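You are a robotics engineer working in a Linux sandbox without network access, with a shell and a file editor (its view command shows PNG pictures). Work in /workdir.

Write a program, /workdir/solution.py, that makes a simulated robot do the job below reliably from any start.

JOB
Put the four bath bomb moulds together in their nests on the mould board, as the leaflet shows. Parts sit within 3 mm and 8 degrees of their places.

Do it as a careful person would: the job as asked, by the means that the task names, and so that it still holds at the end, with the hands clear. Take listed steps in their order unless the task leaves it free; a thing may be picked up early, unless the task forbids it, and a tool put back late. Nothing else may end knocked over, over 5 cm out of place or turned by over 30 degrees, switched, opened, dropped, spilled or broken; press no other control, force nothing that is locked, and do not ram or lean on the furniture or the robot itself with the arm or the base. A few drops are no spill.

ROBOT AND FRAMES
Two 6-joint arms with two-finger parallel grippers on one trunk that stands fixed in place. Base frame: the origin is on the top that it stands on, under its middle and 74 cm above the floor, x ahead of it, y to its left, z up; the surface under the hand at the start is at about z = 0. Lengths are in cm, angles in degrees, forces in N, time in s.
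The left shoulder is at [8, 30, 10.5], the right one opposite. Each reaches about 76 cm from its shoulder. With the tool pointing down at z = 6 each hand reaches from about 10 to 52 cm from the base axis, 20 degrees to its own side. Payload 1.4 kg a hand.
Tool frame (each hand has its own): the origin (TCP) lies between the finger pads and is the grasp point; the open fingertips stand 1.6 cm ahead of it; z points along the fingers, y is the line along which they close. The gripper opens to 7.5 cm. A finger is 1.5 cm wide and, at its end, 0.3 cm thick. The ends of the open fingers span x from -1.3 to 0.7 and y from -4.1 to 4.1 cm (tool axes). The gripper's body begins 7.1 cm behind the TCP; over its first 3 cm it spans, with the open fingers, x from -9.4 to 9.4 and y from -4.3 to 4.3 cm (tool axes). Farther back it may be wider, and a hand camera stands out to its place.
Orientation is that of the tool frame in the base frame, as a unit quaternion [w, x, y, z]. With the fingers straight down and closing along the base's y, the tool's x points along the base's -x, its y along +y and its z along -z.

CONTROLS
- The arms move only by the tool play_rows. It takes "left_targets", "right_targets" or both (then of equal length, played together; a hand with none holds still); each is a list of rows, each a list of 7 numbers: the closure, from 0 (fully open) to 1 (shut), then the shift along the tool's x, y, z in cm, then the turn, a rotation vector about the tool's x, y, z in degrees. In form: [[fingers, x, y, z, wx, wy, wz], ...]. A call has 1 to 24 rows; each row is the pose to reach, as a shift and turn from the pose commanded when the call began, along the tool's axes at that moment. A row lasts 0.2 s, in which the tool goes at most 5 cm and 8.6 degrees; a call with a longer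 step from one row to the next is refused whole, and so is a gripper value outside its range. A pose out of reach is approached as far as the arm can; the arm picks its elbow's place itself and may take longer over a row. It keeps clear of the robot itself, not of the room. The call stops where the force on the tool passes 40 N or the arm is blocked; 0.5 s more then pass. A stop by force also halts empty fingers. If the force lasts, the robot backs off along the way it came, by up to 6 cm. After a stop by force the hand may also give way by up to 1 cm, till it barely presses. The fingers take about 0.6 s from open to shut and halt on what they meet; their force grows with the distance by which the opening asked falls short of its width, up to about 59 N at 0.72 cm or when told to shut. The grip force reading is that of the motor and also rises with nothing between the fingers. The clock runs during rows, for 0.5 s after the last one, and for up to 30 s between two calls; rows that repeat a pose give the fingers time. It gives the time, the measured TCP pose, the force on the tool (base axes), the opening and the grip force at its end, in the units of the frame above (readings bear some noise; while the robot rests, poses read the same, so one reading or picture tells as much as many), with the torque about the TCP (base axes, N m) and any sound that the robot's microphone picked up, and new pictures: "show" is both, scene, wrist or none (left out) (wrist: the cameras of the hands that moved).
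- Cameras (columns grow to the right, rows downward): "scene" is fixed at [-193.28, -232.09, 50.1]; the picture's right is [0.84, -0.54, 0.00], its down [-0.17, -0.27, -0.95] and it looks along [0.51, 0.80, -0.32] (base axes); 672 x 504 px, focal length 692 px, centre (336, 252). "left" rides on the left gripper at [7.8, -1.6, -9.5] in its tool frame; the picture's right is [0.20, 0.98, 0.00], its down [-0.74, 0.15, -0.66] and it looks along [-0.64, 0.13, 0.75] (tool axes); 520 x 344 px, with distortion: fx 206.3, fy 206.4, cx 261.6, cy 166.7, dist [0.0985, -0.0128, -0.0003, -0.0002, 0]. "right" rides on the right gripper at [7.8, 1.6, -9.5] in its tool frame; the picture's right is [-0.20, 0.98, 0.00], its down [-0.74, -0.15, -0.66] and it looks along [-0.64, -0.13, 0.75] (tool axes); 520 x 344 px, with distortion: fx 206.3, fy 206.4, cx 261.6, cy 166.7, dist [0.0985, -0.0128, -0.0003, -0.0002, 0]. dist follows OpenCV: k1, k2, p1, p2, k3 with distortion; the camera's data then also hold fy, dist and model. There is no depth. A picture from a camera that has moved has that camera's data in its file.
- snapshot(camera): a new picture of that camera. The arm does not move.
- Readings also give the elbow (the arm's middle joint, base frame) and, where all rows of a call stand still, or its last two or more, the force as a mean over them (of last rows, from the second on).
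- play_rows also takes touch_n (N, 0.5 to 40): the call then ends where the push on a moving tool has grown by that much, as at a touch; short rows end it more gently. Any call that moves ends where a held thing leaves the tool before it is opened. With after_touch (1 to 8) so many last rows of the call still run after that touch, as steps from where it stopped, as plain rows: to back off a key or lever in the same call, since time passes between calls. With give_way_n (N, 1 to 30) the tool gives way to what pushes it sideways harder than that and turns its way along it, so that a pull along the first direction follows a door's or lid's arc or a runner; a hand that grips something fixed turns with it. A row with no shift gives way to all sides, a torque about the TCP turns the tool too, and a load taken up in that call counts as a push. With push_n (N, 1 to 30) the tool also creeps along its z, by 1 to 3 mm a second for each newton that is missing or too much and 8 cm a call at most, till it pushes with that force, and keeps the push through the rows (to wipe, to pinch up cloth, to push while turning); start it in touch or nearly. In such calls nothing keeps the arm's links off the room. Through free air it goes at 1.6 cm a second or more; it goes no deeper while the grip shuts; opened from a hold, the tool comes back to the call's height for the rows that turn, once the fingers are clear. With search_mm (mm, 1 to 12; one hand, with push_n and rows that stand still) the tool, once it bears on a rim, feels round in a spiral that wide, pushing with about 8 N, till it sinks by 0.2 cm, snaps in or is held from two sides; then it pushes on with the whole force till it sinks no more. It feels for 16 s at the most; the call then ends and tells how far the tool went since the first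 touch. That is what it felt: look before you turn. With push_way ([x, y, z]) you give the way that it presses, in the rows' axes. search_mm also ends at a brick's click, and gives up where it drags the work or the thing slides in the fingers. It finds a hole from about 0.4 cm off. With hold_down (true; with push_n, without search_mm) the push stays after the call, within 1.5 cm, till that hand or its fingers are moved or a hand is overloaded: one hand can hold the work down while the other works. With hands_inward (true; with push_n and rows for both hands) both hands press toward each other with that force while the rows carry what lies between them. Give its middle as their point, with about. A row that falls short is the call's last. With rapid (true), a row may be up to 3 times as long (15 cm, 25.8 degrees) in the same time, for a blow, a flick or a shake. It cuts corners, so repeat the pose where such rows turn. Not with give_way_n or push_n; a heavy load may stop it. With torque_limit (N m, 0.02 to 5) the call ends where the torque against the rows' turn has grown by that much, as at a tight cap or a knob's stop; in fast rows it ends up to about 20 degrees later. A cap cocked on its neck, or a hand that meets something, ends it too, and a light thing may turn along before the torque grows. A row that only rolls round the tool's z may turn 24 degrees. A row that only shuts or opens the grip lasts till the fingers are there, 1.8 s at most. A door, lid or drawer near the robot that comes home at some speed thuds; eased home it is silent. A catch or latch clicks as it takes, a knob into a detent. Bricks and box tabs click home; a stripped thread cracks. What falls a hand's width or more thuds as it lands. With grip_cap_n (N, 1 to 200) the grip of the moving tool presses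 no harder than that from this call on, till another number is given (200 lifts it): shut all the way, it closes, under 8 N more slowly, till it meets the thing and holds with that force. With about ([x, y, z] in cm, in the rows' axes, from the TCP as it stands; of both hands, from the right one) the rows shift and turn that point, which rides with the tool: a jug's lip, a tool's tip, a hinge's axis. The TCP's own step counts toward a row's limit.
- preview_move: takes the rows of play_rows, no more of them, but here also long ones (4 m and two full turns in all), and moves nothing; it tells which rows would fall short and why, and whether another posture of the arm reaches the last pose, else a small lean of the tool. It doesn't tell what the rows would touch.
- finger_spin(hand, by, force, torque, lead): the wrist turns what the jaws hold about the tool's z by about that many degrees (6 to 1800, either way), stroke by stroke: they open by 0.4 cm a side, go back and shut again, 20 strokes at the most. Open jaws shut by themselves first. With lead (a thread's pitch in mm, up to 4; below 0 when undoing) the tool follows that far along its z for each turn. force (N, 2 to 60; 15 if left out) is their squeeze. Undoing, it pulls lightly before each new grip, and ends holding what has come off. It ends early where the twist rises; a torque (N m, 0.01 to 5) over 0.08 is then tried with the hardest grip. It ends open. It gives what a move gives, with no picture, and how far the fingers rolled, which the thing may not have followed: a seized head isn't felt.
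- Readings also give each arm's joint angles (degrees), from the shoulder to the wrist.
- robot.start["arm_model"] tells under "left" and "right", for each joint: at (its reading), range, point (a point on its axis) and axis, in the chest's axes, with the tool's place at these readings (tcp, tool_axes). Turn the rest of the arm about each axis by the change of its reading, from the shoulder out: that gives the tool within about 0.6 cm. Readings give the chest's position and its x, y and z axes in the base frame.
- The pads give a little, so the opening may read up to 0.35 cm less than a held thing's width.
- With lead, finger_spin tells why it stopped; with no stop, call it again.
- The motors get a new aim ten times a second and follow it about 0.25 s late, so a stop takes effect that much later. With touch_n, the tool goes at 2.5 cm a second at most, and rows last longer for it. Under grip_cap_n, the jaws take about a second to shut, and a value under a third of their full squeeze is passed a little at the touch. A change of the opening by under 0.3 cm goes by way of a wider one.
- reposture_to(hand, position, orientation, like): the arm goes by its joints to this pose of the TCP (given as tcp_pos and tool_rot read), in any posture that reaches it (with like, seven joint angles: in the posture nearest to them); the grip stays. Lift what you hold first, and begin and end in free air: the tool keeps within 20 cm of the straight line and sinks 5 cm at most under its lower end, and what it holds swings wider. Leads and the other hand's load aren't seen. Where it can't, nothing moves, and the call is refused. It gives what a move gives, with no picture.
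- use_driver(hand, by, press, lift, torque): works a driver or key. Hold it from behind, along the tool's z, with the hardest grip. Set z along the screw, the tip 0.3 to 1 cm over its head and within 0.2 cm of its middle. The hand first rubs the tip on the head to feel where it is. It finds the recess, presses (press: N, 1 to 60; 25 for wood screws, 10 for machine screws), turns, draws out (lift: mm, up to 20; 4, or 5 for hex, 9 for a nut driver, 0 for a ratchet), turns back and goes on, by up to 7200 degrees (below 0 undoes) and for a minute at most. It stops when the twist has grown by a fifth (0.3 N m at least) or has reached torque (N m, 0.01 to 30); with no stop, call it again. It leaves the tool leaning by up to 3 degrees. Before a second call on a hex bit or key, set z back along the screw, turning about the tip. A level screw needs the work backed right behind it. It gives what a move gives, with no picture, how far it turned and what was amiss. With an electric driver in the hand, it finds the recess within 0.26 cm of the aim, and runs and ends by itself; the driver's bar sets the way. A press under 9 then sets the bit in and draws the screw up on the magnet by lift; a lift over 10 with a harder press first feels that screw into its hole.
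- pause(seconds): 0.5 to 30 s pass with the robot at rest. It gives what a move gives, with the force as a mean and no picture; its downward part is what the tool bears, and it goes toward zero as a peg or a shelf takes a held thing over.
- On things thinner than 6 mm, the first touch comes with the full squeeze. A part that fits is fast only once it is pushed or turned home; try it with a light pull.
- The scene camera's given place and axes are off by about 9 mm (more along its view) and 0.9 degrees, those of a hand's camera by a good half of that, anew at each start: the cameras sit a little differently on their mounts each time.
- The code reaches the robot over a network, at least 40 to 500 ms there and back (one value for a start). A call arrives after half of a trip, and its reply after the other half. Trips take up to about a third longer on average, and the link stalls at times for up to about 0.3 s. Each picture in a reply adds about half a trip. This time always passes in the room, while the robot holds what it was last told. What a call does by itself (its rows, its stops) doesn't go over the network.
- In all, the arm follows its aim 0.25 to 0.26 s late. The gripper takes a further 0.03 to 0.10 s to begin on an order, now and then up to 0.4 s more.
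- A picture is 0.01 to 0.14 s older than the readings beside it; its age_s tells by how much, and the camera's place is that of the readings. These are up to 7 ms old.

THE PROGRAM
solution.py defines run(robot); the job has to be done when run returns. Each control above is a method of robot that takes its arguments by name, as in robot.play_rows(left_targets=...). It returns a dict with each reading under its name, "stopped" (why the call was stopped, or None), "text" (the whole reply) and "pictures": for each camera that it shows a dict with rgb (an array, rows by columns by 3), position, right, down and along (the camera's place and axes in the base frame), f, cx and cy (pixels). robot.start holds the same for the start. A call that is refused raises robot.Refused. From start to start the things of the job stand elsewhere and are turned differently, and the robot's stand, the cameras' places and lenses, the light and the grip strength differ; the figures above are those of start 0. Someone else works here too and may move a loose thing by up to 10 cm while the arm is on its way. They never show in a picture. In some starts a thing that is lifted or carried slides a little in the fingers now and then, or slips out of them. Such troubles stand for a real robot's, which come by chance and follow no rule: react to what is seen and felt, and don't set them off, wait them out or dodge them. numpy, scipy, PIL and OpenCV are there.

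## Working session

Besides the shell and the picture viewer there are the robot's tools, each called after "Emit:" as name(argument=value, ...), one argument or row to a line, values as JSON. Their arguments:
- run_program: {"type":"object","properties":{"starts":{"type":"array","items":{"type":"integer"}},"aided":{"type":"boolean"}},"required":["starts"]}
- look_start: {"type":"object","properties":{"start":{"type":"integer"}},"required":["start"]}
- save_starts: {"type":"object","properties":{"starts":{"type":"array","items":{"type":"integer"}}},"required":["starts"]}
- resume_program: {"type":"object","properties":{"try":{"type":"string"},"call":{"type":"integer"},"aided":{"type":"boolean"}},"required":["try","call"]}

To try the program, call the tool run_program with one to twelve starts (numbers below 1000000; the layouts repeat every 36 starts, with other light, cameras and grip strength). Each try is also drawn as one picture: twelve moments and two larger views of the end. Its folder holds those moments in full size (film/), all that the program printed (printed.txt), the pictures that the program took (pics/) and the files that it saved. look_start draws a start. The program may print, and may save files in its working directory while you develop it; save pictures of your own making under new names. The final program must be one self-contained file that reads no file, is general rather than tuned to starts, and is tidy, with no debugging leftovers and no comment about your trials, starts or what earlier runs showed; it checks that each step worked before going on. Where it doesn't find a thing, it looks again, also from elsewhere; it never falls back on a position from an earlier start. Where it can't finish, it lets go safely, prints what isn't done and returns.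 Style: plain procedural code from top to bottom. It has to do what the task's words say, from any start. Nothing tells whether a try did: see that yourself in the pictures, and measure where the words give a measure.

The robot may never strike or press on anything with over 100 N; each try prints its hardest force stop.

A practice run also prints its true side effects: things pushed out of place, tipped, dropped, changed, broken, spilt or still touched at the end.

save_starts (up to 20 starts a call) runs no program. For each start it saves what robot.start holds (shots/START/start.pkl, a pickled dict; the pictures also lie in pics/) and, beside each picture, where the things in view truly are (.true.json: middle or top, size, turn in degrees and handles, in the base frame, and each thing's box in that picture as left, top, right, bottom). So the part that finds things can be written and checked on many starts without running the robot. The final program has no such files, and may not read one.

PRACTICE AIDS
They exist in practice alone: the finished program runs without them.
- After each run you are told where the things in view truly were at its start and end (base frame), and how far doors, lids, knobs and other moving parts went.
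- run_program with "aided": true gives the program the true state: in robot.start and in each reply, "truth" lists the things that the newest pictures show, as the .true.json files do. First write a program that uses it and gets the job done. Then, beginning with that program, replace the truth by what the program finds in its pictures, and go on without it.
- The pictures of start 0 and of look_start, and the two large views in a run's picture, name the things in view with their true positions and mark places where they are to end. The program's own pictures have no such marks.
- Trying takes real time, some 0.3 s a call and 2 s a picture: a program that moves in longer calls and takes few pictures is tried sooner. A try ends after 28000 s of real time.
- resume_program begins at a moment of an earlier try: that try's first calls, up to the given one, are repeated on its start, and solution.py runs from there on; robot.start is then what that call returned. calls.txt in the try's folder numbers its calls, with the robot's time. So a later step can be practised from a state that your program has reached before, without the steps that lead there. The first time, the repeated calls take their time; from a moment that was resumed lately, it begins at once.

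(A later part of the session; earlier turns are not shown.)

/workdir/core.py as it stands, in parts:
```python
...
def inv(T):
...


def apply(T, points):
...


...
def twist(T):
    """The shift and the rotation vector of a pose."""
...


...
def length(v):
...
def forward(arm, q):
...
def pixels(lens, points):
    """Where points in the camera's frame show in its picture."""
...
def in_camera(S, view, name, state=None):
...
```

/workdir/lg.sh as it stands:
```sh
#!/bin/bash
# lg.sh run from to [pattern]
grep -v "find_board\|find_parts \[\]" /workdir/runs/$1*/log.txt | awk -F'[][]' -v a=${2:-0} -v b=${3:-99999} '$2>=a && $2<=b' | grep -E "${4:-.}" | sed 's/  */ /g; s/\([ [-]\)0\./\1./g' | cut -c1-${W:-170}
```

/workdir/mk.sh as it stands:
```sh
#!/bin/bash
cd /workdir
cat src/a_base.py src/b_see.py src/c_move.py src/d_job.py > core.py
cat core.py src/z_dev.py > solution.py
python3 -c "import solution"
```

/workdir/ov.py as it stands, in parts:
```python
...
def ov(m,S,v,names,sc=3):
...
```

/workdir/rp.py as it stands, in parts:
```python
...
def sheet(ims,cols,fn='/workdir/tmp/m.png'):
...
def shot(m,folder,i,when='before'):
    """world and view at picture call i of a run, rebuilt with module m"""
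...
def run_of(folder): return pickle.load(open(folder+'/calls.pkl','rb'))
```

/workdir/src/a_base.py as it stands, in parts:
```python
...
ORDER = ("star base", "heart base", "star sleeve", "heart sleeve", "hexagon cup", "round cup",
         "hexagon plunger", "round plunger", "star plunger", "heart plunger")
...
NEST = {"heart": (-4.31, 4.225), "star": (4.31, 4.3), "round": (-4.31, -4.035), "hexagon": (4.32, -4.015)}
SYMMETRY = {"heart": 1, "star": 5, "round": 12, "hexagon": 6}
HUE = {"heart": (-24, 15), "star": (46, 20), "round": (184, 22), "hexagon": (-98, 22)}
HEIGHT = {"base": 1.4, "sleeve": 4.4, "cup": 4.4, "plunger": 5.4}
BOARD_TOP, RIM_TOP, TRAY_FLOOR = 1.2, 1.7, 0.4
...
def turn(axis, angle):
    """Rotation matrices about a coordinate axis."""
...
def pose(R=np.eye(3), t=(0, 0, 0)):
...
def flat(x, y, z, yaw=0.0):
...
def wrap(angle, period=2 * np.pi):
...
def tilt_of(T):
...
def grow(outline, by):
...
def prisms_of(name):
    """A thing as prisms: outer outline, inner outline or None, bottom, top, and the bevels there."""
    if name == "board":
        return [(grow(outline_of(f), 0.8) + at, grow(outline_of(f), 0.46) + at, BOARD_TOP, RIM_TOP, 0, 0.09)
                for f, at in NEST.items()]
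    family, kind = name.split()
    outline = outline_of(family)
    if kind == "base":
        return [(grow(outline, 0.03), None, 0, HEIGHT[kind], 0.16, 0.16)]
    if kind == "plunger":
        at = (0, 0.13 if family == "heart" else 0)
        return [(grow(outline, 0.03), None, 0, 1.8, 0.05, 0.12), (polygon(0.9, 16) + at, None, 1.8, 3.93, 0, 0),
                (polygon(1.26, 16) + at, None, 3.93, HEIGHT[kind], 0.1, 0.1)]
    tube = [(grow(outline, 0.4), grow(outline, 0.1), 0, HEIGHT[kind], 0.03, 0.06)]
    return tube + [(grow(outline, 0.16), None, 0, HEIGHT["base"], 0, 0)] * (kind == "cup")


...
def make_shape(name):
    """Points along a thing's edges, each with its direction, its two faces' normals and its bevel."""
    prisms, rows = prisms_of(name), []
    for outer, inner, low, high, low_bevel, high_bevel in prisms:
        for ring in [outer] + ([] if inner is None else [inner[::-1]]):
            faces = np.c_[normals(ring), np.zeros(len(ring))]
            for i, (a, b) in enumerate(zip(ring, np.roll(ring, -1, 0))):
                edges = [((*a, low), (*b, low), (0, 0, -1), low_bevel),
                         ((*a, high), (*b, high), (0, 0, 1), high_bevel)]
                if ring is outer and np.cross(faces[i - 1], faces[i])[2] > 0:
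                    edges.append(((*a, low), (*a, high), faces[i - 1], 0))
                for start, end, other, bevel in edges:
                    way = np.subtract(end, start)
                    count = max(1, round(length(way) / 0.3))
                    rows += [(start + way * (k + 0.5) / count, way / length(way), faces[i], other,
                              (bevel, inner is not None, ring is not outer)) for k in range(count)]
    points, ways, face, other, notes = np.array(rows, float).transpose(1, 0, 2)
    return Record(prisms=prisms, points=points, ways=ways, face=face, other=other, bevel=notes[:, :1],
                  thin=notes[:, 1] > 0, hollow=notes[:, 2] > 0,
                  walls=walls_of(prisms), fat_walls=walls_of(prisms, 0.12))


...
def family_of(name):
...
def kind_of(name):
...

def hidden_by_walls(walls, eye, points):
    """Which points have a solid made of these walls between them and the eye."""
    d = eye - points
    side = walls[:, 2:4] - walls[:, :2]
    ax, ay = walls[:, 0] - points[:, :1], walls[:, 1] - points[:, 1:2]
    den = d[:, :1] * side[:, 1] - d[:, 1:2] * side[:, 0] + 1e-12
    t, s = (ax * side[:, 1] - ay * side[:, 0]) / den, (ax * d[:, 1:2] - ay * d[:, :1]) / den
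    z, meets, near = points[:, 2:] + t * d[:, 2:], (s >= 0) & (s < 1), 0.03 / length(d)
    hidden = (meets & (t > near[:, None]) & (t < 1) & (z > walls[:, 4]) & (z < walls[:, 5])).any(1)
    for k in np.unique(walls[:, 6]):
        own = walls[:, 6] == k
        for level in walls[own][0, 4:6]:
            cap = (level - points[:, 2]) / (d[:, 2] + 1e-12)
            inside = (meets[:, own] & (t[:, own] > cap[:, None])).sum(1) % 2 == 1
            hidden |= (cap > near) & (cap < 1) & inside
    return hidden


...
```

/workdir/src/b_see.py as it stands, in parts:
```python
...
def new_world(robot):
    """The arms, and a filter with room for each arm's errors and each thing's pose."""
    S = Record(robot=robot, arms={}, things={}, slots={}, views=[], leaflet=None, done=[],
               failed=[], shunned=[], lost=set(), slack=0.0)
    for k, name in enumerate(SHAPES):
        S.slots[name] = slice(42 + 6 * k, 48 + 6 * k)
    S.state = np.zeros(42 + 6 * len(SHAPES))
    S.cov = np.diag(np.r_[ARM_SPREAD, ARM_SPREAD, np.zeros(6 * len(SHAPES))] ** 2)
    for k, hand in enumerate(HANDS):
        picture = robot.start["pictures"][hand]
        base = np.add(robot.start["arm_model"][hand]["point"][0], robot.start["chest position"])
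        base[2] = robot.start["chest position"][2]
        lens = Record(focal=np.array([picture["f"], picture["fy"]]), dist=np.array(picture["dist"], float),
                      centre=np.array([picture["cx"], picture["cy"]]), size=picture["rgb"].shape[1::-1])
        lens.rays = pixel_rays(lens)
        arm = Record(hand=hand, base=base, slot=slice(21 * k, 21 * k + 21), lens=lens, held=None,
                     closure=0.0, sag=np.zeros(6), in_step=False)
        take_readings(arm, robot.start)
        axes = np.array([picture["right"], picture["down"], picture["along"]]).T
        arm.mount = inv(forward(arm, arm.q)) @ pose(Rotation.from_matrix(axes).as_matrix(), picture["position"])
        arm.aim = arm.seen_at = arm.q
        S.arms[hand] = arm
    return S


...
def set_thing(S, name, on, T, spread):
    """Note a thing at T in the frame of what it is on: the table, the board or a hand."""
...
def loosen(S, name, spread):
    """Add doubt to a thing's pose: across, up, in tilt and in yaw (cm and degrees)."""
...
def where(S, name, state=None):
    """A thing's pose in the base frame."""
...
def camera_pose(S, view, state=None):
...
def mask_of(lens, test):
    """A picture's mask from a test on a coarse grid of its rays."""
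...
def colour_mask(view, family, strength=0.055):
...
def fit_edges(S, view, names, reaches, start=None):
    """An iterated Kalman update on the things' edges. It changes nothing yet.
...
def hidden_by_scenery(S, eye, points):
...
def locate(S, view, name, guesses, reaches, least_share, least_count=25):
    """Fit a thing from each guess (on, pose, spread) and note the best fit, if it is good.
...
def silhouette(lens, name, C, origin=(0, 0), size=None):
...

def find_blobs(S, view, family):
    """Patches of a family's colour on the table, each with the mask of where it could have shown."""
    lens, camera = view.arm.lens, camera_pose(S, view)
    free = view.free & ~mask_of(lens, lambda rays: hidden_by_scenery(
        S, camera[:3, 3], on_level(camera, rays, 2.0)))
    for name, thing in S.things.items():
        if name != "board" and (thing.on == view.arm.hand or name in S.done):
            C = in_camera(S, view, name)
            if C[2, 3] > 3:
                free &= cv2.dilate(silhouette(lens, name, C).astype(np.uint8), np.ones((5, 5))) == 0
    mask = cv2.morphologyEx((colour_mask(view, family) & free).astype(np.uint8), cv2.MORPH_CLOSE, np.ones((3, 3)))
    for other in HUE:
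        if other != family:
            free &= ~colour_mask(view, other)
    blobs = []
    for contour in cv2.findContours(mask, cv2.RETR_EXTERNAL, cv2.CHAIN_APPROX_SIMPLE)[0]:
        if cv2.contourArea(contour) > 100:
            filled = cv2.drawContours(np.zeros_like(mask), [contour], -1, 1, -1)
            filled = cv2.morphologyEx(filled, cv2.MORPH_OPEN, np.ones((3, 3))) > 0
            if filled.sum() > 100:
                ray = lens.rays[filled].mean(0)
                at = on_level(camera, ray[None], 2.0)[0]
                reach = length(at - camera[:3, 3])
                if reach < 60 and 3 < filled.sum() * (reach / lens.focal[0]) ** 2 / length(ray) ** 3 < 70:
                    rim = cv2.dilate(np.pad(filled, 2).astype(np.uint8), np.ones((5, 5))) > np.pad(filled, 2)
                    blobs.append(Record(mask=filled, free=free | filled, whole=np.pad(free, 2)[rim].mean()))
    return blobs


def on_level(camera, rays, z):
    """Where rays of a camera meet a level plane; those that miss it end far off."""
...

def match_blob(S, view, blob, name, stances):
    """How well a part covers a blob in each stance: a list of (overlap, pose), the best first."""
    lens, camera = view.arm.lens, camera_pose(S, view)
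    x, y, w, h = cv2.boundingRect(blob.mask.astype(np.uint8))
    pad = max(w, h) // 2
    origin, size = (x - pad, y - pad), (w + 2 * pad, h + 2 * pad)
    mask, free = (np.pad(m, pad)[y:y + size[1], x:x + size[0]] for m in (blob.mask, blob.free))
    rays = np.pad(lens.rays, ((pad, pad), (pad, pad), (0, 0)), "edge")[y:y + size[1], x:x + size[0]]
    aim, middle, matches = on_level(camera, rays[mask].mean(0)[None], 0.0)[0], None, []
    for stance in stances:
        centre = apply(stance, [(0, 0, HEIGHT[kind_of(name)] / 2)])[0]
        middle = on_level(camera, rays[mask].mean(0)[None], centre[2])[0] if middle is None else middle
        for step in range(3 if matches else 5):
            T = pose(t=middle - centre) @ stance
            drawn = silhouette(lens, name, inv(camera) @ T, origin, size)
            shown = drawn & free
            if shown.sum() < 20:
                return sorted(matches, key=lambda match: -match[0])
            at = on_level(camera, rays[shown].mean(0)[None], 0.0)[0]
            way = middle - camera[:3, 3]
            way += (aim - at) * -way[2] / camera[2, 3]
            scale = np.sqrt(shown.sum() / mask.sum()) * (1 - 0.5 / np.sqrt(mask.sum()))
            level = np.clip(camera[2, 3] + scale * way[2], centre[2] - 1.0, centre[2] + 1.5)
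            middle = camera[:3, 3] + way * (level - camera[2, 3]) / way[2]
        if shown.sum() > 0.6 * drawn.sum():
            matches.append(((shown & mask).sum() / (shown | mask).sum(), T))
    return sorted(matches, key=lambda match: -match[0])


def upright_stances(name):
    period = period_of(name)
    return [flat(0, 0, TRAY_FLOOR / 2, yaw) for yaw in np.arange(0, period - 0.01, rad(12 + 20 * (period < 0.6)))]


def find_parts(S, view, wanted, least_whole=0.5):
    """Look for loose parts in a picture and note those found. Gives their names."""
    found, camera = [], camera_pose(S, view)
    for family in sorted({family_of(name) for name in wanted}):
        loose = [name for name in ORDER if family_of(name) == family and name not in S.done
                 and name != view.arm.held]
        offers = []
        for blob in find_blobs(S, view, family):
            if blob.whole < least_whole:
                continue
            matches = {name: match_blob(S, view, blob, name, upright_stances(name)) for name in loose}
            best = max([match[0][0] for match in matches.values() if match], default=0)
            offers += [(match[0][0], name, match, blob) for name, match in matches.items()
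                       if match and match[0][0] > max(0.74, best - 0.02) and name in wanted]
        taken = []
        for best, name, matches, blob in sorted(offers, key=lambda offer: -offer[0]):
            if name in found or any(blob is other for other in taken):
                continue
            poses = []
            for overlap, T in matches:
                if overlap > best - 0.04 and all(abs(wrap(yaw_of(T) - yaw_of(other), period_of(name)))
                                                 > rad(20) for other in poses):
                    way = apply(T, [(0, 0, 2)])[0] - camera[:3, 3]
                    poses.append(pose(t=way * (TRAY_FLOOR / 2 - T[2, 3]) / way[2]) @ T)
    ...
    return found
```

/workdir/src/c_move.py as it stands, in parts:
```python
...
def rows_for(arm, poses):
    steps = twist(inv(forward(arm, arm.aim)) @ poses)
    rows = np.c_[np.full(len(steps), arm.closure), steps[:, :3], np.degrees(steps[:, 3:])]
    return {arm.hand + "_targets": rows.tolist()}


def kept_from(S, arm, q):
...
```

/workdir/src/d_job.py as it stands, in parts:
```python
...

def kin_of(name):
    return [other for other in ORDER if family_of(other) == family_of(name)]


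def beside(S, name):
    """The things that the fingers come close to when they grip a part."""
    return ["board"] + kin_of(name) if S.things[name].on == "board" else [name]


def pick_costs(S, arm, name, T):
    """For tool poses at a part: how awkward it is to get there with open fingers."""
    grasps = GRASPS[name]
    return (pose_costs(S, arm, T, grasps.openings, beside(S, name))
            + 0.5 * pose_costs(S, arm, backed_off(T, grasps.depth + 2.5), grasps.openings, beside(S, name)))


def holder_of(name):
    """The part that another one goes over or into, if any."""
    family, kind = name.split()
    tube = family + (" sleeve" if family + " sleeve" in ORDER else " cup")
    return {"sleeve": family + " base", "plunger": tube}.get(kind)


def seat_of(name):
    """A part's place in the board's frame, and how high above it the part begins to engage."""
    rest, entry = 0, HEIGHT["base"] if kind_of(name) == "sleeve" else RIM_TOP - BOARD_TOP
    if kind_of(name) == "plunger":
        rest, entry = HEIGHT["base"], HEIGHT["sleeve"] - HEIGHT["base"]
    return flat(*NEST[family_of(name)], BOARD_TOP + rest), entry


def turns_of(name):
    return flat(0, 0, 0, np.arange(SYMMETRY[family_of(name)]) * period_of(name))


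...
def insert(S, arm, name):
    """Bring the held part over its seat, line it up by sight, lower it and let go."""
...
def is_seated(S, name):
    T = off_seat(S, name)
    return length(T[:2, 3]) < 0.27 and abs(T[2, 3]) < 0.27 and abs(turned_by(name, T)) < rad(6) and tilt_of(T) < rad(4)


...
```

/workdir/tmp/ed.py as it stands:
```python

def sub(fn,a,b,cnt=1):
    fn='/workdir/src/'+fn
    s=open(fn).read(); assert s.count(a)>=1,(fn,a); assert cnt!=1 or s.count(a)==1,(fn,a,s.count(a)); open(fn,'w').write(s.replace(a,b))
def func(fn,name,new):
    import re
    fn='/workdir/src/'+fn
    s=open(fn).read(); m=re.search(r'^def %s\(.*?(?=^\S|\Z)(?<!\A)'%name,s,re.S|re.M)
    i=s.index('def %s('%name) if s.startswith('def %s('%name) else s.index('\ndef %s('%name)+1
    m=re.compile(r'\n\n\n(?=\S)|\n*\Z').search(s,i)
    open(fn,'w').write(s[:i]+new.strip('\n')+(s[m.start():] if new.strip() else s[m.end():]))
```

View /workdir/runs/014_start1/film.png

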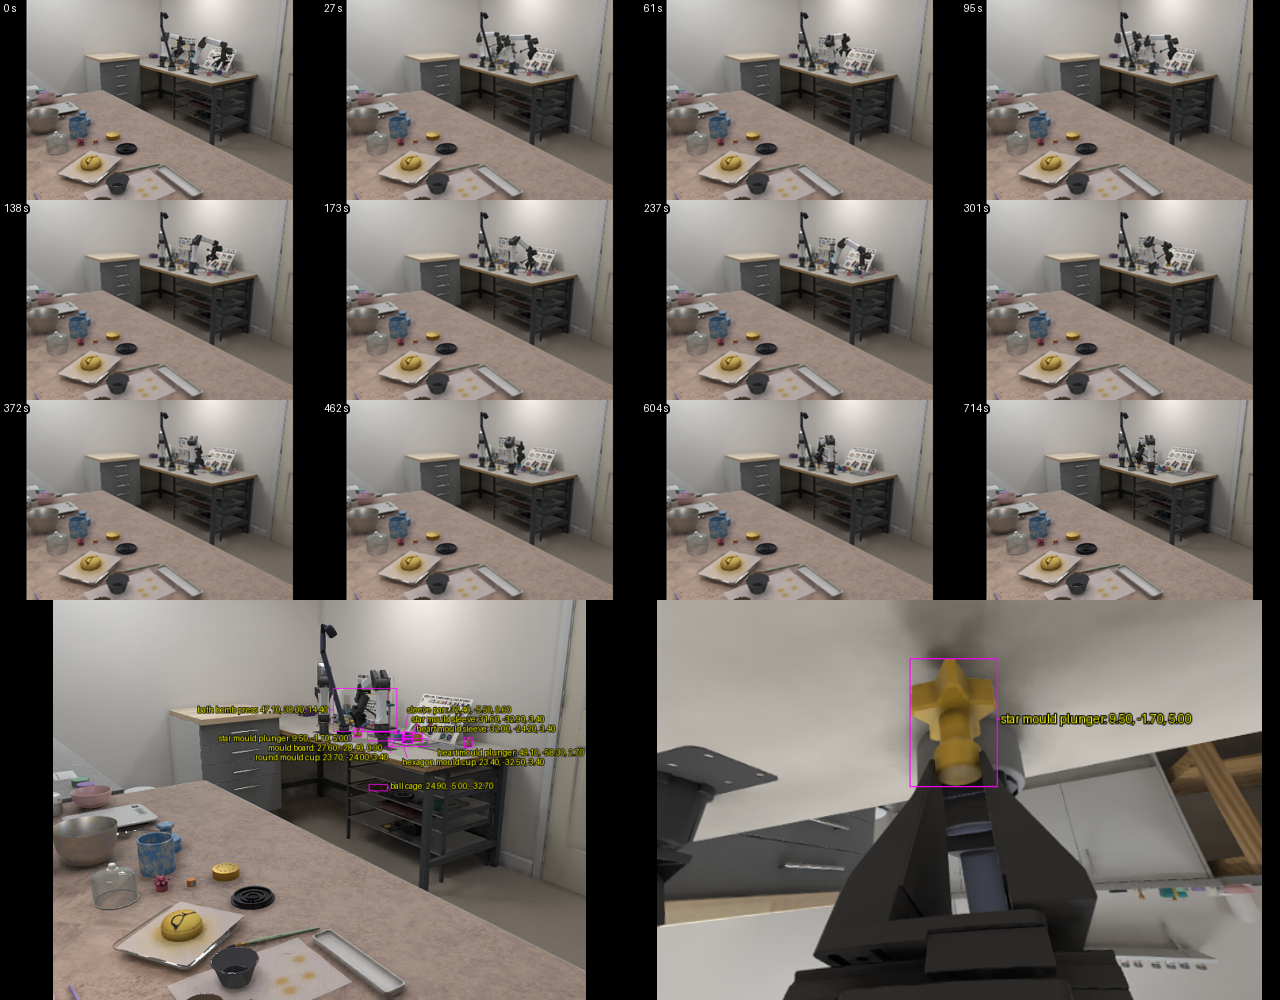

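```bash
cd /workdir; export OMP_NUM_THREADS=1; W=200 ./lg.sh 014 195 290 | grep -v GUARD | head -80; python3 - <<'EOF'
from rp import *
D=run_of('runs/014_start1')
np.set_printoptions(precision=1,suppress=True,linewidth=200)
for i in (289,290,326,470):
    n,k,r=D['calls'][i]
    print(i,n,r['text'][:700])
    if i==289: print(np.array(k['right_targets']))
EOF
```

```text
[196] PLAN round cup right cost .33 slack 0 polar [38.21 29.18 4.3 6.77 13.92] rest None
[197] find_parts [('rouc', array([ 29.1 , -11.74, .38]), 'err [-.5 -.04 -.02 . ]')] s1 rouc 100/91 | s2 rouc 100/91
[197] find_parts ['hexp'] 
[199] obs err [-.5 -.03 -.01 . ] s1 rouc 98/92
[204] load round cup w 5.32 s0 rouc 81/96 | s0 rouc 81/95
[206] obs err [ .01 -.05 .15 . ] rel [-.15 .02 4.65 1.1 .63] s8 board 102/98 stas 39/82 heas 33/90 rouc 81/93
[207] carry h 1.61 miss [ .04 -. -.09] F [-.1, .7, -.3] 
[208] obs err [-. -.06 .05 . ] rel [.04 .02 1.55 .08 .29] s4 board 88/98 stas 83/87 rouc 81/87 | s2 board 88/98 stas 83/86 rouc 81/87
[211] carry h .80 miss [ .02 -.03 -. ] F [-.7, .6, -.1] 
[212] obs err [-.03 -.05 .1 . ] rel [.02 .03 .8 .42 .17] s1 board 90/100 stas 74/91 rouc 81/91 | s0 board 90/100 stas 74/89 rouc 81/91
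[213] carry h .04 miss [.02 .02 .09] F [-.4, .7, 2.3] push
[214] obs err [-.02 -.07 .05 . ] rel [.02 .01 .05 .25 .07] s6 board 91/100 stas 52/96 rouc 81/85 | s5 board 91/100 stas 52/96 rouc 81/85
[218] obs err [ .04 .14 -. .06] rel [ .04 .05 -. .14 .06] s6 board 153/98 stas 89/84 rouc 74/93 heas 31/70 hexc 40/87
[218] SEATED round cup rel [-.06 -.04 .09 .15 .07]
[220] PLAN hexagon plunger right cost .26 slack 0 polar [ 36.43 39.84 6.45 -21.35 20.99] rest None
[221] find_parts [('hexp', array([38.54, -6.2 , .46]), 'err [-.46 -.1 .06 -.81]')] s1 hexp 148/86 | s1 hexp 148/87
[223] obs err [-.46 -.1 .06 -.84] s4 hexp 148/85
[228] load hexagon plunger w 2.31 s0 hexp 123/92 | s0 hexp 122/93
[230] obs err [.06 .07 .02 .07] rel [-.21 -.08 7.02 .95 .07] s3 board 67/100 stas 83/85 heas 42/88 hexc 62/80 hexp 123/87
[231] carry h 4.26 miss [-.01 .03 .06] F [-.3, -.6, .4] 
[232] obs err [ .04 .06 .03 -.06] rel [-.04 .03 4.23 .53 -.06] s2 board 72/100 stas 90/93 heas 49/95 hexc 58/91 hexp 122/86
[234] carry h 3.38 miss [.04 .01 .08] F [.9, .1, -.3] 
[235] obs err [.05 .07 .03 1.01] rel [-.13 .03 3.33 .41 .01] s4 board 87/94 stas 89/98 heas 53/86 hexc 48/89 hexp 122/89
[236] carry h 2.33 miss [-.08 -.03 -.12] F [.7, .9, .2] push
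[237] carry h 1.67 miss [-.08 -. -.01] F [-.2, -1.0, 1.0] push
[238] carry h .78 miss [-.08 . -.08] F [-.3, .7, 1.0] push
[239] carry h .08 miss [-.05 .04 .03] F [.0, .6, .0] push
[240] obs err [ .07 .07 -.02 .21] rel [-.11 .02 .08 .33 .21] s5 board 84/100 stas 61/85 heas 48/77 hexc 63/92 hexp 49/89 | s3 board 85/100 stas 61/85 heas 48/79 hexc 63/92 hexp 49/89
[244] obs err [ .04 .14 -. .06] rel [ .04 .05 -. .14 .06] s6 board 92/100 hexp 79/89 stas 71/94 heas 69/84 hexc 71/78 | s3 board 92/100 hexp 79/88 stas 71/94 heas 69/82 hexc 71/78
[244] SEATED hexagon plunger rel [-.2 -.11 .13 .1 .15]
[246] PLAN round plunger right cost .07 slack 0 polar [-30.95 28.5 6.48 .96 13.97] rest None
[247] find_parts [('roup', array([ 30.78, -44.86, .51]), 'err [-.72 -.16 .11 -. ]')] s1 roup 139/86 | s0 roup 138/86
[247] find_parts ['heap'] 
[249] obs err [-.73 -.15 .11 -. ] s0 roup 140/88
[255] load round plunger w 2.31 s0 roup 117/86 | s0 roup 117/84
[257] obs err [-.04 -.01 .07 -. ] rel [-.1 .17 7.07 .86 -.14] s6 board 91/100 hexp 72/87 stas 79/91 rouc 56/98 hexc 71/77 roup 117/82 | s6 board 91/100 hexp 72/87 stas 79/89 rouc 56/98 hexc 71/80 roup
[258] carry h 4.31 miss [ .06 -.02 .11] F [-.1, .2, .9] 
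[259] obs err [-.03 -.04 .09 -. ] rel [.01 .04 4.29 .06 .11] s3 board 118/100 hexp 74/86 stas 55/90 rouc 52/92 hexc 71/87 roup 116/85 | s3 board 118/100 hexp 74/85 stas 55/89 rouc 52/92 hexc 71/88 rou
[261] carry h 3.30 miss [ .03 -.04 -. ] F [.2, -.4, -.4] 
[262] obs err [-.03 -.06 .09 -. ] rel [.11 .03 3.29 .14 .01] s4 board 117/100 hexp 75/85 stas 50/90 rouc 50/98 hexc 71/87 roup 115/85 | s3 board 117/100 hexp 75/86 stas 50/88 rouc 50/98 hexc 71/88 rou
[263] carry h 2.42 miss [ .03 .04 -.03] F [.8, .0, .0] push
[264] carry h 1.55 miss [-.03 -.04 -.14] F [-.2, -.2, -1.6] push
[265] carry h .86 miss [-.06 -.01 -.01] F [.7, .3, .8] push
[266] carry h .03 miss [-.04 -.08 -.02] F [-.2, .7, 3.2] push
[267] obs err [ .03 -.04 .06 -. ] rel [ .08 -.06 .06 .26 .17] s2 board 100/100 hexp 75/85 stas 32/93 rouc 58/93 heas 40/85 hexc 70/91 roup 50/82
[271] obs err [ .04 .14 -. .06] rel [ .04 .05 -. .14 .06] s4 board 116/100 hexp 76/85 stas 38/89 rouc 63/92 heas 54/85 hexc 71/91 roup 75/94
[271] SEATED round plunger rel [ .09 -.16 .14 .36 .17]
[275] PLAN star plunger right cost .89 slack 0 polar [82.49 28.4 6.16 89.88 28.02] rest None
[276] find_parts [('stap', array([ 9.09, -1.76, .26]), 'err [-.55 .19 .26 .23]')] s1 stap 156/64 | s6 stap 156/67
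[279] obs err [-.55 .19 .26 .26] s0 stap 156/64
[287] load star plunger w 2.31 s0 stap 134/82 | s2 stap 133/84
289 preview_move right hand would fall short: row 21 (row 21: joint 4 at its end (1 is at the shoulder); short by 0.9 cm and 251.0 degrees; another posture of the arm reaches the last pose)
[[   1.    -0.5    0.    -1.    -0.4   -0.1    0.2]
 [   1.    -1.7   -0.1   -3.3   -0.4   -0.1    0.2]
 [   1.    -0.6    0.    -4.     2.5    0.2    5.6]
 [   1.     1.7    0.5   -5.5    8.2    0.6   16.4]
 [   1.     2.8    0.8   -6.2   11.1    0.9   21.8]
 [   1.     4.9    1.7   -7.6   16.8    1.3   32.6]
 [   1.     6.9    2.7   -9.    22.5    1.7   43.4]
 [   1.     7.9    3.3   -9.7   25.4    1.9   48.8]
 [   1.     9.8    4.7  -10.9   31.1    2.3   59.6]
 [   1.    10.6    5.5  -11.6   33.9    2.4   65. ]
 [   1.    12.3    7.1  -12.7   39.6    2.7   75.8]
 [   1.    13.7    8.9  -13.8   45.3    3.    86.6]
 [   1.    14.4    9.9  -14.4   48.1    3.1   92. ]
 [   1.    15.6   11.9  -15.3   53.8    3.3  102.8]
 [   1.    16.6   14.1  -16.2   59.5    3.5  113.6]
 [   1.    17.    15.2  -16.6   62.4    3.5  119. ]
 [   1.    17.8   17.5  -17.3   68.1    3.6  129.8]
 [   1.    18.1   18.7  -17.6   71.     3.5  135.2]
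 [   1.    18.5   21.   -18.2   76.8    3.5  146. ]
 [   1.    18.7   23.4  -18.6   82.6    3.3  156.7]
 [   1.    18.8   24.6  -18.8  -82.5   -3.  -156.3]
 [   1.    18.7   27.   -19.1  -76.9   -2.3 -145.4]
 [   1.    18.6   28.2  -19.2  -74.2   -2.  -140. ]
 [   1.    21.9   28.5  -13.   -74.2   -2.  -140. ]]
290 preview_move right hand would fall short: row 19 (row 19: joint 4 at its end (1 is at the shoulder); short by 1.0 cm and 289.0 degrees; another posture of the arm reaches the last pose)
326 preview_move right hand would fall short: row 16 (row 16: joint 4 at its end (1 is at the shoulder); short by 3.6 cm and 303.0 degrees; another posture of the arm reaches the last pose)
470 preview_move right hand would fall short: row 19 (row 19: joint 4 at its end (1 is at the shoulder); short by 2.5 cm and 320.0 degrees; another posture of the arm reaches the last pose)
```

```bash
cd /workdir/tmp; cat > p2.py <<'EOF'
from ed import *
sub('c_move.py','''    steps = twist(inv(forward(arm, arm.aim)) @ poses)
''','''    steps = twist(inv(forward(arm, arm.aim)) @ poses)
    for before, turned in zip(steps[:, 3:], steps[1:, 3:]):
        if length(turned - before) > np.pi:
            turned *= 1 - 2 * np.pi / length(turned)
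''')
sub('d_job.py','length(T[:2, 3]) < 0.27 and','length(T[:2, 3]) < 0.4 and')
EOF
python3 p2.py; cd ..; ./mk.sh; rm -f tmp/m.png; export OMP_NUM_THREADS=1; python3 - <<'EOF'
from rp import *; from ov import ov
import core as m
ims=[]
for i in (276,279,244,271):
    S,v=shot(m,'runs/014_start1',i,'after')
    n='star plunger' if i>272 else 'hexagon plunger' if i==244 else 'round plunger'
    im=ov(m,S,v,[n],4); c=m.pixels(v.arm.lens,m.apply(m.in_camera(S,v,n),[(0,0,2.5)]))[0]*4
    c=np.array(im.shape[1::-1])-c
    ims.append(cv2.getRectSubPix(im,(480,480),(float(int(c[0])),float(int(c[1])))))
sheet(ims,2)
EOF
```

```text
(no output)
```

View /workdir/tmp/m.png

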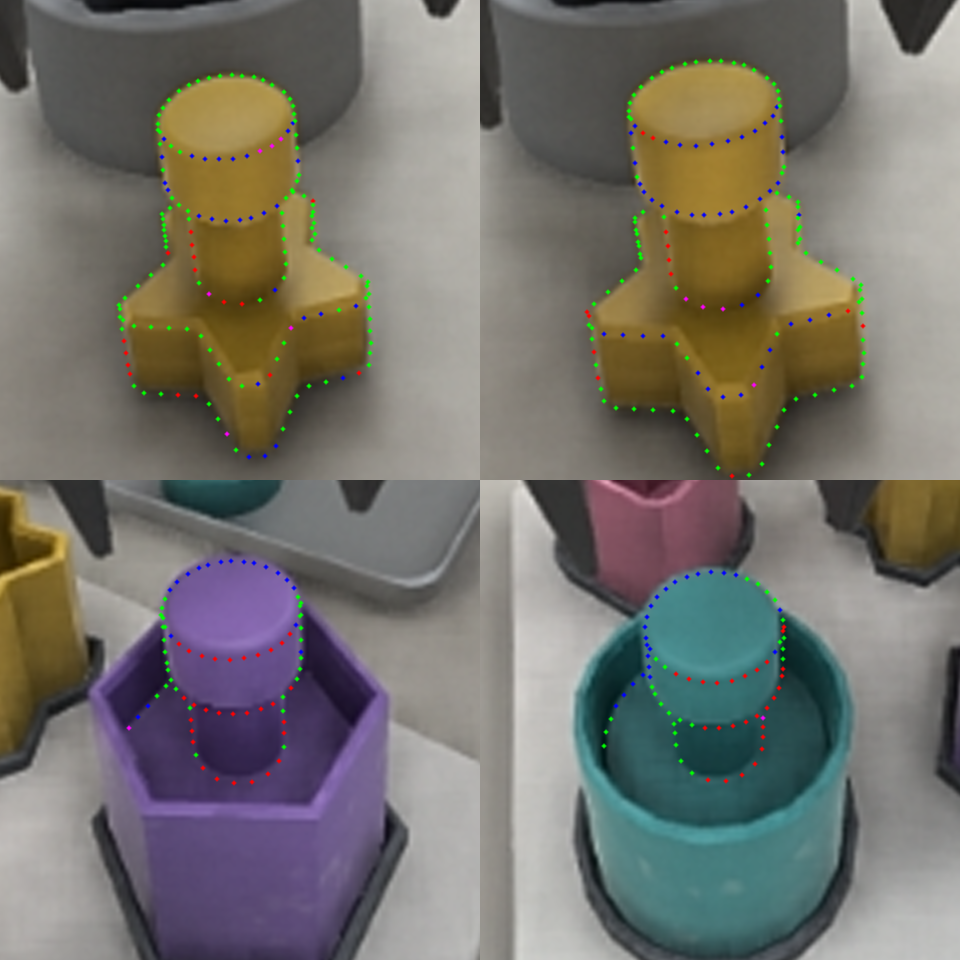

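```bash
cd /workdir/tmp; cat > p3.py <<'EOF'
from ed import *
sub('a_base.py','''    tube = [(grow(outline, 0.4), grow(outline, 0.1), 0, HEIGHT[kind], 0.03, 0.06)]
    return tube + [(grow(outline, 0.16), None, 0, HEIGHT["base"], 0, 0)] * (kind == "cup")
''','''    outer, inner, floor = grow(outline, 0.4), grow(outline, 0.1), HEIGHT["base"]
    if kind == "sleeve":
        return [(outer, inner, 0, HEIGHT[kind], 0.03, 0.06)]
    return [(outer, None, 0, floor, 0.03, None), (outer, inner, floor, HEIGHT[kind], None, 0.06)]
''')
sub('a_base.py','''                for start, end, other, bevel in edges:
''','''                for start, end, other, bevel in (edge for edge in edges if edge[3] is not None):
''')
sub('a_base.py','''def hidden_by_walls(''','''def kin_of(name):
    return [other for other in ORDER if family_of(other) == family_of(name)]


def period_of(name):
    return 2 * np.pi / SYMMETRY.get(family_of(name), 1)


def middle_of(name):
    return flat(0, 0, HEIGHT[kind_of(name)] / 2)


def flips_of(name):
    """Bases and sleeves are the same either way up."""
    over = middle_of(name) @ pose(turn(1, np.pi)) @ inv(middle_of(name))
    return [np.eye(4)] + [over] * (kind_of(name) in ("base", "sleeve"))


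def holder_of(name):
    """The part that another one goes over or into, if any."""
    family, kind = name.split()
    tube = family + (" sleeve" if family + " sleeve" in ORDER else " cup")
    return {"sleeve": family + " base", "plunger": tube}.get(kind)


def seat_of(name):
    """A part's place in the board's frame, and how high above it the part begins to engage."""
    rest, entry = 0, HEIGHT["base"] if kind_of(name) == "sleeve" else RIM_TOP - BOARD_TOP
    if kind_of(name) == "plunger":
        rest, entry = HEIGHT["base"], HEIGHT["sleeve"] - HEIGHT["base"]
    return flat(*NEST[family_of(name)], BOARD_TOP + rest), entry


def hidden_by_walls(''')
for f in ('kin_of','holder_of','seat_of'): func('d_job.py',f,'')
func('b_see.py','period_of','')
sub('b_see.py','failed=[], shunned=[], lost=set(), slack=0.0)','failed=[], shunned=[], lost=set(), astray=set(), slack=0.0)')
func('b_see.py','find_blobs','''
def find_blobs(S, view, family, known=()):
    """Patches of a family's colour on the table, apart from the parts that are held, seated or known."""
    lens, camera = view.arm.lens, camera_pose(S, view)
    free = view.free & ~mask_of(lens, lambda rays: hidden_by_scenery(
        S, camera[:3, 3], on_level(camera, rays, 2.0)))
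    for name, thing in S.things.items():
        if name != "board" and (thing.on == view.arm.hand or name in S.done or name in known):
            C, margin = in_camera(S, view, name), 5 if thing.on != "table" else 9
            if C[2, 3] > 3:
                free &= cv2.dilate(silhouette(lens, name, C).astype(np.uint8), np.ones((margin, margin))) == 0
    mask = cv2.morphologyEx((colour_mask(view, family) & free).astype(np.uint8), cv2.MORPH_CLOSE, np.ones((3, 3)))
    for other in HUE:
        if other != family:
            free &= ~colour_mask(view, other)
    blobs = []
    for contour in cv2.findContours(mask, cv2.RETR_EXTERNAL, cv2.CHAIN_APPROX_SIMPLE)[0]:
        if cv2.contourArea(contour) > 100:
            filled = cv2.drawContours(np.zeros_like(mask), [contour], -1, 1, -1)
            filled = cv2.morphologyEx(filled, cv2.MORPH_OPEN, np.ones((3, 3))) > 0
            if filled.sum() > 100:
                blobs.append(make_blob(view, camera, filled, free))
    return [blob for blob in blobs if blob.reach < 60 and 3 < blob.area < 70]


def make_blob(view, camera, mask, free):
    """A patch cut out of a picture, with the mask of where it could have shown and how whole it is."""
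    lens, (x, y, w, h) = view.arm.lens, cv2.boundingRect(mask.astype(np.uint8))
    pad = max(w, h) // 2
    window = np.s_[y:y + h + 2 * pad, x:x + w + 2 * pad]
    blob = Record(view=view, camera=camera, origin=(x - pad, y - pad), ray=lens.rays[mask].mean(0),
                  mask=np.pad(mask, pad)[window], free=np.pad(free | mask, pad)[window],
                  rays=np.pad(lens.rays, ((pad, pad), (pad, pad), (0, 0)), "edge")[window])
    blob.whole = blob.free[cv2.dilate(blob.mask.astype(np.uint8), np.ones((5, 5))) > blob.mask].mean()
    blob.at = on_level(camera, blob.ray[None], 2.0)[0]
    blob.reach = length(blob.at - camera[:3, 3])
    blob.area = mask.sum() * (blob.reach / lens.focal[0]) ** 2 / length(blob.ray) ** 3
    return blob


def draw_on(blob, name, T):
    """What would show of a part at T in a blob's window: its mask, the share of it and the overlap."""
    drawn = silhouette(blob.view.arm.lens, name, inv(blob.camera) @ T, blob.origin, blob.mask.shape[::-1])
    shown = drawn & blob.free
    return shown, shown.sum() / (drawn.sum() + 1), (shown & blob.mask).sum() / (shown | blob.mask).sum()
''')
func('b_see.py','match_blob','''
def match_upright(blob, name):
    """How well an upright part covers a blob at each turn: a list of (overlap, pose), the best first."""
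    camera, period, matches = blob.camera, period_of(name), []
    height = (TRAY_FLOOR + HEIGHT[kind_of(name)]) / 2
    aim, middle = (on_level(camera, blob.ray[None], z)[0] for z in (0.0, height))
    for yaw in np.arange(0, period - 0.01, rad(12 + 20 * (period < 0.6))):
        for _ in range(3 if matches else 5):
            T = flat(*middle, yaw) @ inv(middle_of(name))
            shown, share, overlap = draw_on(blob, name, T)
            if shown.sum() < 20:
                return sorted(matches, key=lambda match: -match[0])
            way = middle - camera[:3, 3]
            way += (aim - on_level(camera, blob.rays[shown].mean(0)[None], 0.0)[0]) * -way[2] / camera[2, 3]
            scale = np.sqrt(shown.sum() / blob.mask.sum()) * (1 - 0.5 / np.sqrt(blob.mask.sum()))
            level = np.clip(camera[2, 3] + scale * way[2], height - 1.0, height + 1.5)
            middle = camera[:3, 3] + way * (level - camera[2, 3]) / way[2]
        if share > 0.6:
            matches.append((overlap, T))
    return sorted(matches, key=lambda match: -match[0])
''')
func('b_see.py','upright_stances','')
sub('b_see.py','''    """Look for loose parts in a picture and note those found. Gives their names."""
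    found, camera = [], camera_pose(S, view)
    for family in sorted({family_of(name) for name in wanted}):
        loose = [name for name in ORDER if family_of(name) == family and name not in S.done
                 and name != view.arm.held]
''','''    """Look for upright loose parts in a picture and note those found. Gives their names."""
    found, camera = [], camera_pose(S, view)
    wanted = [name for name in wanted if name not in S.done and name not in S.astray]
    for family in sorted({family_of(name) for name in wanted}):
        loose = [name for name in kin_of(family) if name not in S.done and name != view.arm.held]
''')
sub('b_see.py','match_blob(S, view, blob, name, upright_stances(name))','match_upright(blob, name)')
open('/workdir/src/b_see.py','a').write('''

def find_in_seat(S, view, name):
    """Look whether a part has come to stand in its seat."""
    guesses = [("board", seat_of(name)[0], (0.12, 0.3, 2, 3))]
    ready = holder_of(name) in S.done or not holder_of(name)
    return ready and locate(S, view, name, guesses, (4, 3, 2, 2), 0.72, 50)


def find_stray(S, view, name, spot):
    """Of the patches of a part's colour that no other part accounts for, the one nearest to a spot."""
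    blobs = find_blobs(S, view, family_of(name), [other for other in kin_of(name) if other != name])
    return min(blobs, key=lambda blob: length(blob.at - spot), default=None)


def meeting_point(eyes, points):
    """The point nearest to the lines from the eyes through the points."""
    ways = np.subtract(points, eyes) / length(np.subtract(points, eyes))[:, None]
    across = 1.003 * np.eye(3) - ways[:, :, None] * ways[:, None]
    return np.linalg.solve(across.sum(0), np.einsum("kij,kj->i", across, points))


def stances_of(name):
    """Poses of a part about its middle that cover all the ways it can lie."""
    tilts = (0, 22, 45, 68, 90) + (107, 130, 155, 180) * (len(flips_of(name)) == 1)
    return [pose(turn(2, heading) @ turn(1, tilt) @ turn(2, roll)) @ inv(middle_of(name)) for tilt in rad(tilts)
            for heading in np.linspace(0, 2 * np.pi, int(1 + 19 * np.sin(tilt)), endpoint=False)
            for roll in np.linspace(0, period_of(name), int(np.ceil(period_of(name) / rad(31))), endpoint=False)]


def match_stances(blobs, name):
    """How well a part covers its blobs from several sides in each stance: (overlap, pose), the best first."""
    eyes, matches = [blob.camera[:3, 3] for blob in blobs], []
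    centre = meeting_point(eyes, [blob.at for blob in blobs])
    for stance in stances_of(name):
        middles, overlaps = [centre] * len(blobs), [0] * len(blobs)
        for _, (k, blob) in product(range(3), enumerate(blobs)):
            shown, share, overlaps[k] = draw_on(blob, name, pose(t=middles[k]) @ stance)
            if share > 0.1:
                depth = (centre - eyes[k]) @ blob.camera[:3, 2]
                middles[k] = middles[k] + blob.camera[:3, :3] @ (blob.ray - blob.rays[shown].mean(0)) * depth
        matches.append((np.mean(overlaps), pose(t=meeting_point(eyes, middles)) @ stance))
    return sorted(matches, key=lambda match: -match[0])


def fit_stance(S, views, name, T):
    """Fit a part's edges in several pictures. Gives its pose, the edge points that fit and those in sight."""
    before = S.things, S.state, S.cov
    S.things, S.state, S.cov = (kept.copy() for kept in before)
    for reaches in ((8, 6, 4, 3, 3), (3, 2, 2)):
        set_thing(S, name, "table", T, (0.5, 0.5, 8, 10) if reaches[0] > 3 else (0.1, 0.1, 1.5, 1.5))
        good = count = 0
        for view in views:
            loosen(S, name, (0.2, 0.2, 0.5, 0.5))
            fit = fit_edges(S, view, [name], reaches)
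            S.state[S.slots[name]], S.cov[S.slots[name], S.slots[name]] = (
                fit.state[S.slots[name]], fit.cov[S.slots[name], S.slots[name]])
            good, count = good + np.prod(fit.fits[name]), count + fit.fits[name][0]
        T = where(S, name)
    S.things, S.state, S.cov = before
    return T, good, count


def find_stance(S, blobs, name):
    """Work out from pictures from several sides how a part lies, and note it."""
    matches = [T for overlap, T in match_stances(blobs, name)[:18] if overlap > 0.6]
    fits = [fit_stance(S, [blob.view for blob in blobs], name, T) for T in matches]
    T, good, count = max(fits, key=lambda fit: fit[1] - 0.6 * fit[2], default=(None, 0, 0))
    if good < max(0.65 * count, 60):
        return False
    T = min((T @ flip for flip in flips_of(name)), key=tilt_of)
    board = where(S, "board")
    if length((T @ middle_of(name) - board @ seat_of(name)[0])[:2, 3]) < 2.5:
        set_thing(S, name, "board", inv(board) @ T, (0.3, 0.3, 2, 2))
    else:
        set_thing(S, name, "table", T, (0.3, 0.3, 2, 2))
    S.astray.add(name)
    if tilt_of(T) < rad(4) and T[2, 3] < TRAY_FLOOR + 0.4:
        S.astray.remove(name)
    return True
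''')
EOF
python3 p3.py; cd ..; ./mk.sh; export OMP_NUM_THREADS=1 OPENBLAS_NUM_THREADS=1; cat > tmp/f1.py <<'EOF'
import sys; sys.path.insert(0,'/workdir')
from rp import *; import core as m, time
np.set_printoptions(precision=2,suppress=True,linewidth=200)
F='runs/013_start9'; D=run_of(F); n='hexagon cup'
for i in sorted(D['shots']):
    if i<208 or i>330: continue
    S,v=shot(m,F,i); S.things.pop(n,None)
    b=m.find_stray(S,v,n,np.array([33,-37,2]))
    print(i,v.arm.hand,'%.1f'%v.opening,None if b is None else (b.at,round(b.reach),round(b.area),round(b.whole,2)), m.camera_pose(S,v)[:3,3])
EOF
python3 tmp/f1.py
```

```text
209 right 0.1 (array([ 34.64, -37.36,   2.  ]), 35, 34, np.float64(1.0)) [ 16.55 -16.49  23.44]
211 right 0.1 (array([ 34.61, -37.06,   2.  ]), 29, 36, np.float64(1.0)) [ 14.82 -40.38  23.05]
213 right 0.1 (array([ 34.83, -37.67,   2.  ]), 37, 36, np.float64(1.0)) [ 13.76 -14.11  21.46]
215 right 0.1 (array([ 35.13, -37.01,   2.  ]), 25, 21, np.float64(0.68)) [ 36.23 -21.92  21.44]
217 right 0.1 (array([ 34.36, -37.13,   2.  ]), 27, 36, np.float64(1.0)) [ 28.61 -20.88  23.16]
220 left 6.2 None [13.36 21.03 26.69]
222 left 6.2 (array([ 31.94, -37.61,   2.  ]), 46, 8, np.float64(0.56)) [29.93  2.99 23.43]
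224 left 6.2 None [ 1.21 12.65 21.64]
226 left 6.2 None [20.29 20.27 23.36]
229 right 0.1 (array([ 34.96, -36.23,   2.  ]), 27, 22, np.float64(0.63)) [ 22.16 -22.78  21.39]
231 right 0.1 None [24.12 -4.5  21.39]
235 left 6.2 None [20.61 44.47 21.78]
239 right 0.1 None [ 33.73 -36.83  23.25]
242 right 0.1 (array([ 35.08, -38.19,   2.  ]), 27, 30, np.float64(0.72)) [ 22.94 -26.34  23.02]
245 left 6.2 None [23.78 28.35 21.82]
248 left 6.2 None [33.31 36.97 23.49]
254 right 0.1 None [  9.29 -20.86  22.92]
256 right 0.1 None [ 8.74 -4.67 23.08]
264 left 6.2 (array([ 33.47, -38.24,   2.  ]), 43, 27, np.float64(0.75)) [19.12 -3.53 23.46]
269 left 6.2 None [36.7 21.7 21.9]
272 right 0.1 None [ 23.06 -34.86  21.5 ]
276 left 6.2 None [19.19 32.75 23.6 ]
278 left 6.2 None [ 4.11 49.06 24.17]
281 right 0.1 (array([ 34.65, -36.93,   2.  ]), 29, 36, np.float64(1.0)) [ 14.85 -40.55  23.09]
284 left 6.2 None [13.52 20.96 26.68]
286 left 6.2 None [14.02 12.05 26.79]
289 left 6.2 None [20.39 20.24 23.5 ]
292 right 0.1 (array([ 34.55, -37.12,   2.  ]), 30, 35, np.float64(1.0)) [ 20.67 -20.87  23.27]
294 right 0.1 (array([ 34.7 , -35.89,   2.  ]), 46, 22, np.float64(0.71)) [ -0.47 -14.25  23.02]
296 right 0.1 (array([ 36.87, -37.54,   2.  ]), 30, 16, np.float64(0.55)) [ 21.82 -22.34  23.08]
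300 left 6.2 None [20.53 44.42 21.92]
304 right 0.1 (array([ 34.78, -36.82,   2.  ]), 24, 39, np.float64(1.0)) [ 23.64 -28.7   21.5 ]
306 right 0.1 None [ 39.37 -28.42  23.3 ]
309 left 6.2 None [31.35  9.39 18.16]
312 left 6.2 (array([ 33.51, -38.21,   2.  ]), 43, 27, np.float64(0.76)) [19.12 -3.45 23.34]
316 left 6.2 None [ 6.75 -0.94 24.44]
319 left 6.2 None [23.65 28.16 22.1 ]
322 left 6.2 None [33.3  37.01 23.6 ]
326 right 0.1 (array([ 35.05, -36.63,   2.  ]), 46, 36, np.float64(0.79)) [ -5.31 -47.23  21.43]
330 left 6.2 None [ 1.08 12.77 21.54]
```

```bash
cd /workdir; export OMP_NUM_THREADS=1 OPENBLAS_NUM_THREADS=1; cat > tmp/f2.py <<'EOF'
import sys; sys.path.insert(0,'/workdir')
from rp import *; import core as m, time
from ov import ov
np.set_printoptions(precision=2,suppress=True,linewidth=200)
F='runs/013_start9'; D=run_of(F); n='hexagon cup'
ims=[]
for trio in ((209,211,217),(215,242,304),(229,296,281),(211,304),(217,215,264)):
    S,_=shot(m,F,trio[-1]); S.things.pop(n,None)
    vs=[shot(m,F,i)[1] for i in trio]
    bl=[m.find_stray(S,v,n,np.array([33,-37,2])) for v in vs]
    t=time.time(); ms=m.match_stances(bl,n); t1=time.time()-t
    print(trio,len(ms),'%.1fs'%t1)
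    out=[]
    for o,T in ms[:18]:
        T2,g,c=m.fit_stance(S,vs,n,T)
        out.append((g-.6*c,'  iou %.2f tilt %3.0f -> %s z %s roll %.0f good %d/%d %.2f'%(o,np.degrees(m.tilt_of(T)),(T2@m.middle_of(n))[:3,3],T2[:3,2],np.degrees(m.wrap(np.arctan2(T2[2,1],T2[2,0]),m.period_of(n))),g,c,g/c)))
    out.sort(reverse=True)
    seen=set()
    for s,l in out:
        key=l.split(' z ')[1][:3]
        if key not in seen or len(seen)<1: print('%4.0f'%s,l)
        seen.add(key)
    print('  n best',sum(s>out[0][0]-15 for s,_ in out),'%.1fs'%(time.time()-t))
    if len(ims)<6:
        m.find_stance(S,bl,n)
        for v in vs:
            im=ov(m,S,v,[n],4); c=m.pixels(v.arm.lens,m.apply(m.in_camera(S,v,n),[(0,0,2.2)]))[0]*4
            c=np.array(im.shape[1::-1])-c
            ims.append(cv2.getRectSubPix(im,(330,330),(float(int(c[0])),float(int(c[1])))))
sheet(ims,3)
EOF
rm -f tmp/m.png; python3 tmp/f2.py
```

```text
(209, 211, 217) 210 1.1s
 120   iou 0.91 tilt 107 -> [ 34.21 -36.87   2.69] z [ 0.86 -0.5   0.02] roll -30 good 324/340 0.95
 116   iou 0.89 tilt  68 -> [ 34.26 -36.93   2.56] z [-0.86  0.51  0.03] roll 30 good 316/333 0.95
  n best 11 4.1s
(215, 242, 304) 210 0.9s
  95   iou 0.91 tilt  90 -> [ 34.23 -36.86   2.54] z [ 0.86 -0.5   0.01] roll -30 good 252/261 0.97
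  63   iou 0.90 tilt  90 -> [ 34.25 -36.91   2.5 ] z [-0.86  0.51  0.03] roll 29 good 210/245 0.86
 -51   iou 0.89 tilt  22 -> [ 34.35 -37.09   2.38] z [0.39 0.32 0.87] roll 11 good 101/253 0.40
  n best 5 3.0s
(229, 296, 281) 210 1.0s
  72   iou 0.90 tilt  90 -> [ 34.09 -36.93   2.72] z [ 0.86 -0.51  0.01] roll -30 good 191/199 0.96
  69   iou 0.88 tilt  68 -> [ 34.19 -36.95   2.61] z [-0.86  0.5   0.03] roll -30 good 187/196 0.95
  n best 10 3.7s
(211, 304) 210 0.7s
  86   iou 0.90 tilt 107 -> [ 34.22 -36.9    2.55] z [ 0.86 -0.5   0.01] roll -30 good 224/230 0.97
  70   iou 0.95 tilt  90 -> [ 34.26 -36.88   2.53] z [-0.86  0.5   0.03] roll 30 good 205/225 0.91
  n best 7 2.3s
(217, 215, 264) 210 0.7s
  39   iou 0.90 tilt  90 -> [ 34.25 -36.69   2.56] z [ 0.87 -0.5  -0.01] roll 29 good 184/241 0.76
  35   iou 0.93 tilt  90 -> [ 34.2  -36.7    2.61] z [-0.86  0.51  0.03] roll 29 good 172/228 0.75
 -20   iou 0.89 tilt  45 -> [ 34.05 -36.56   2.69] z [0.72 0.06 0.69] roll -13 good 114/224 0.51
  n best 10 2.5s
```

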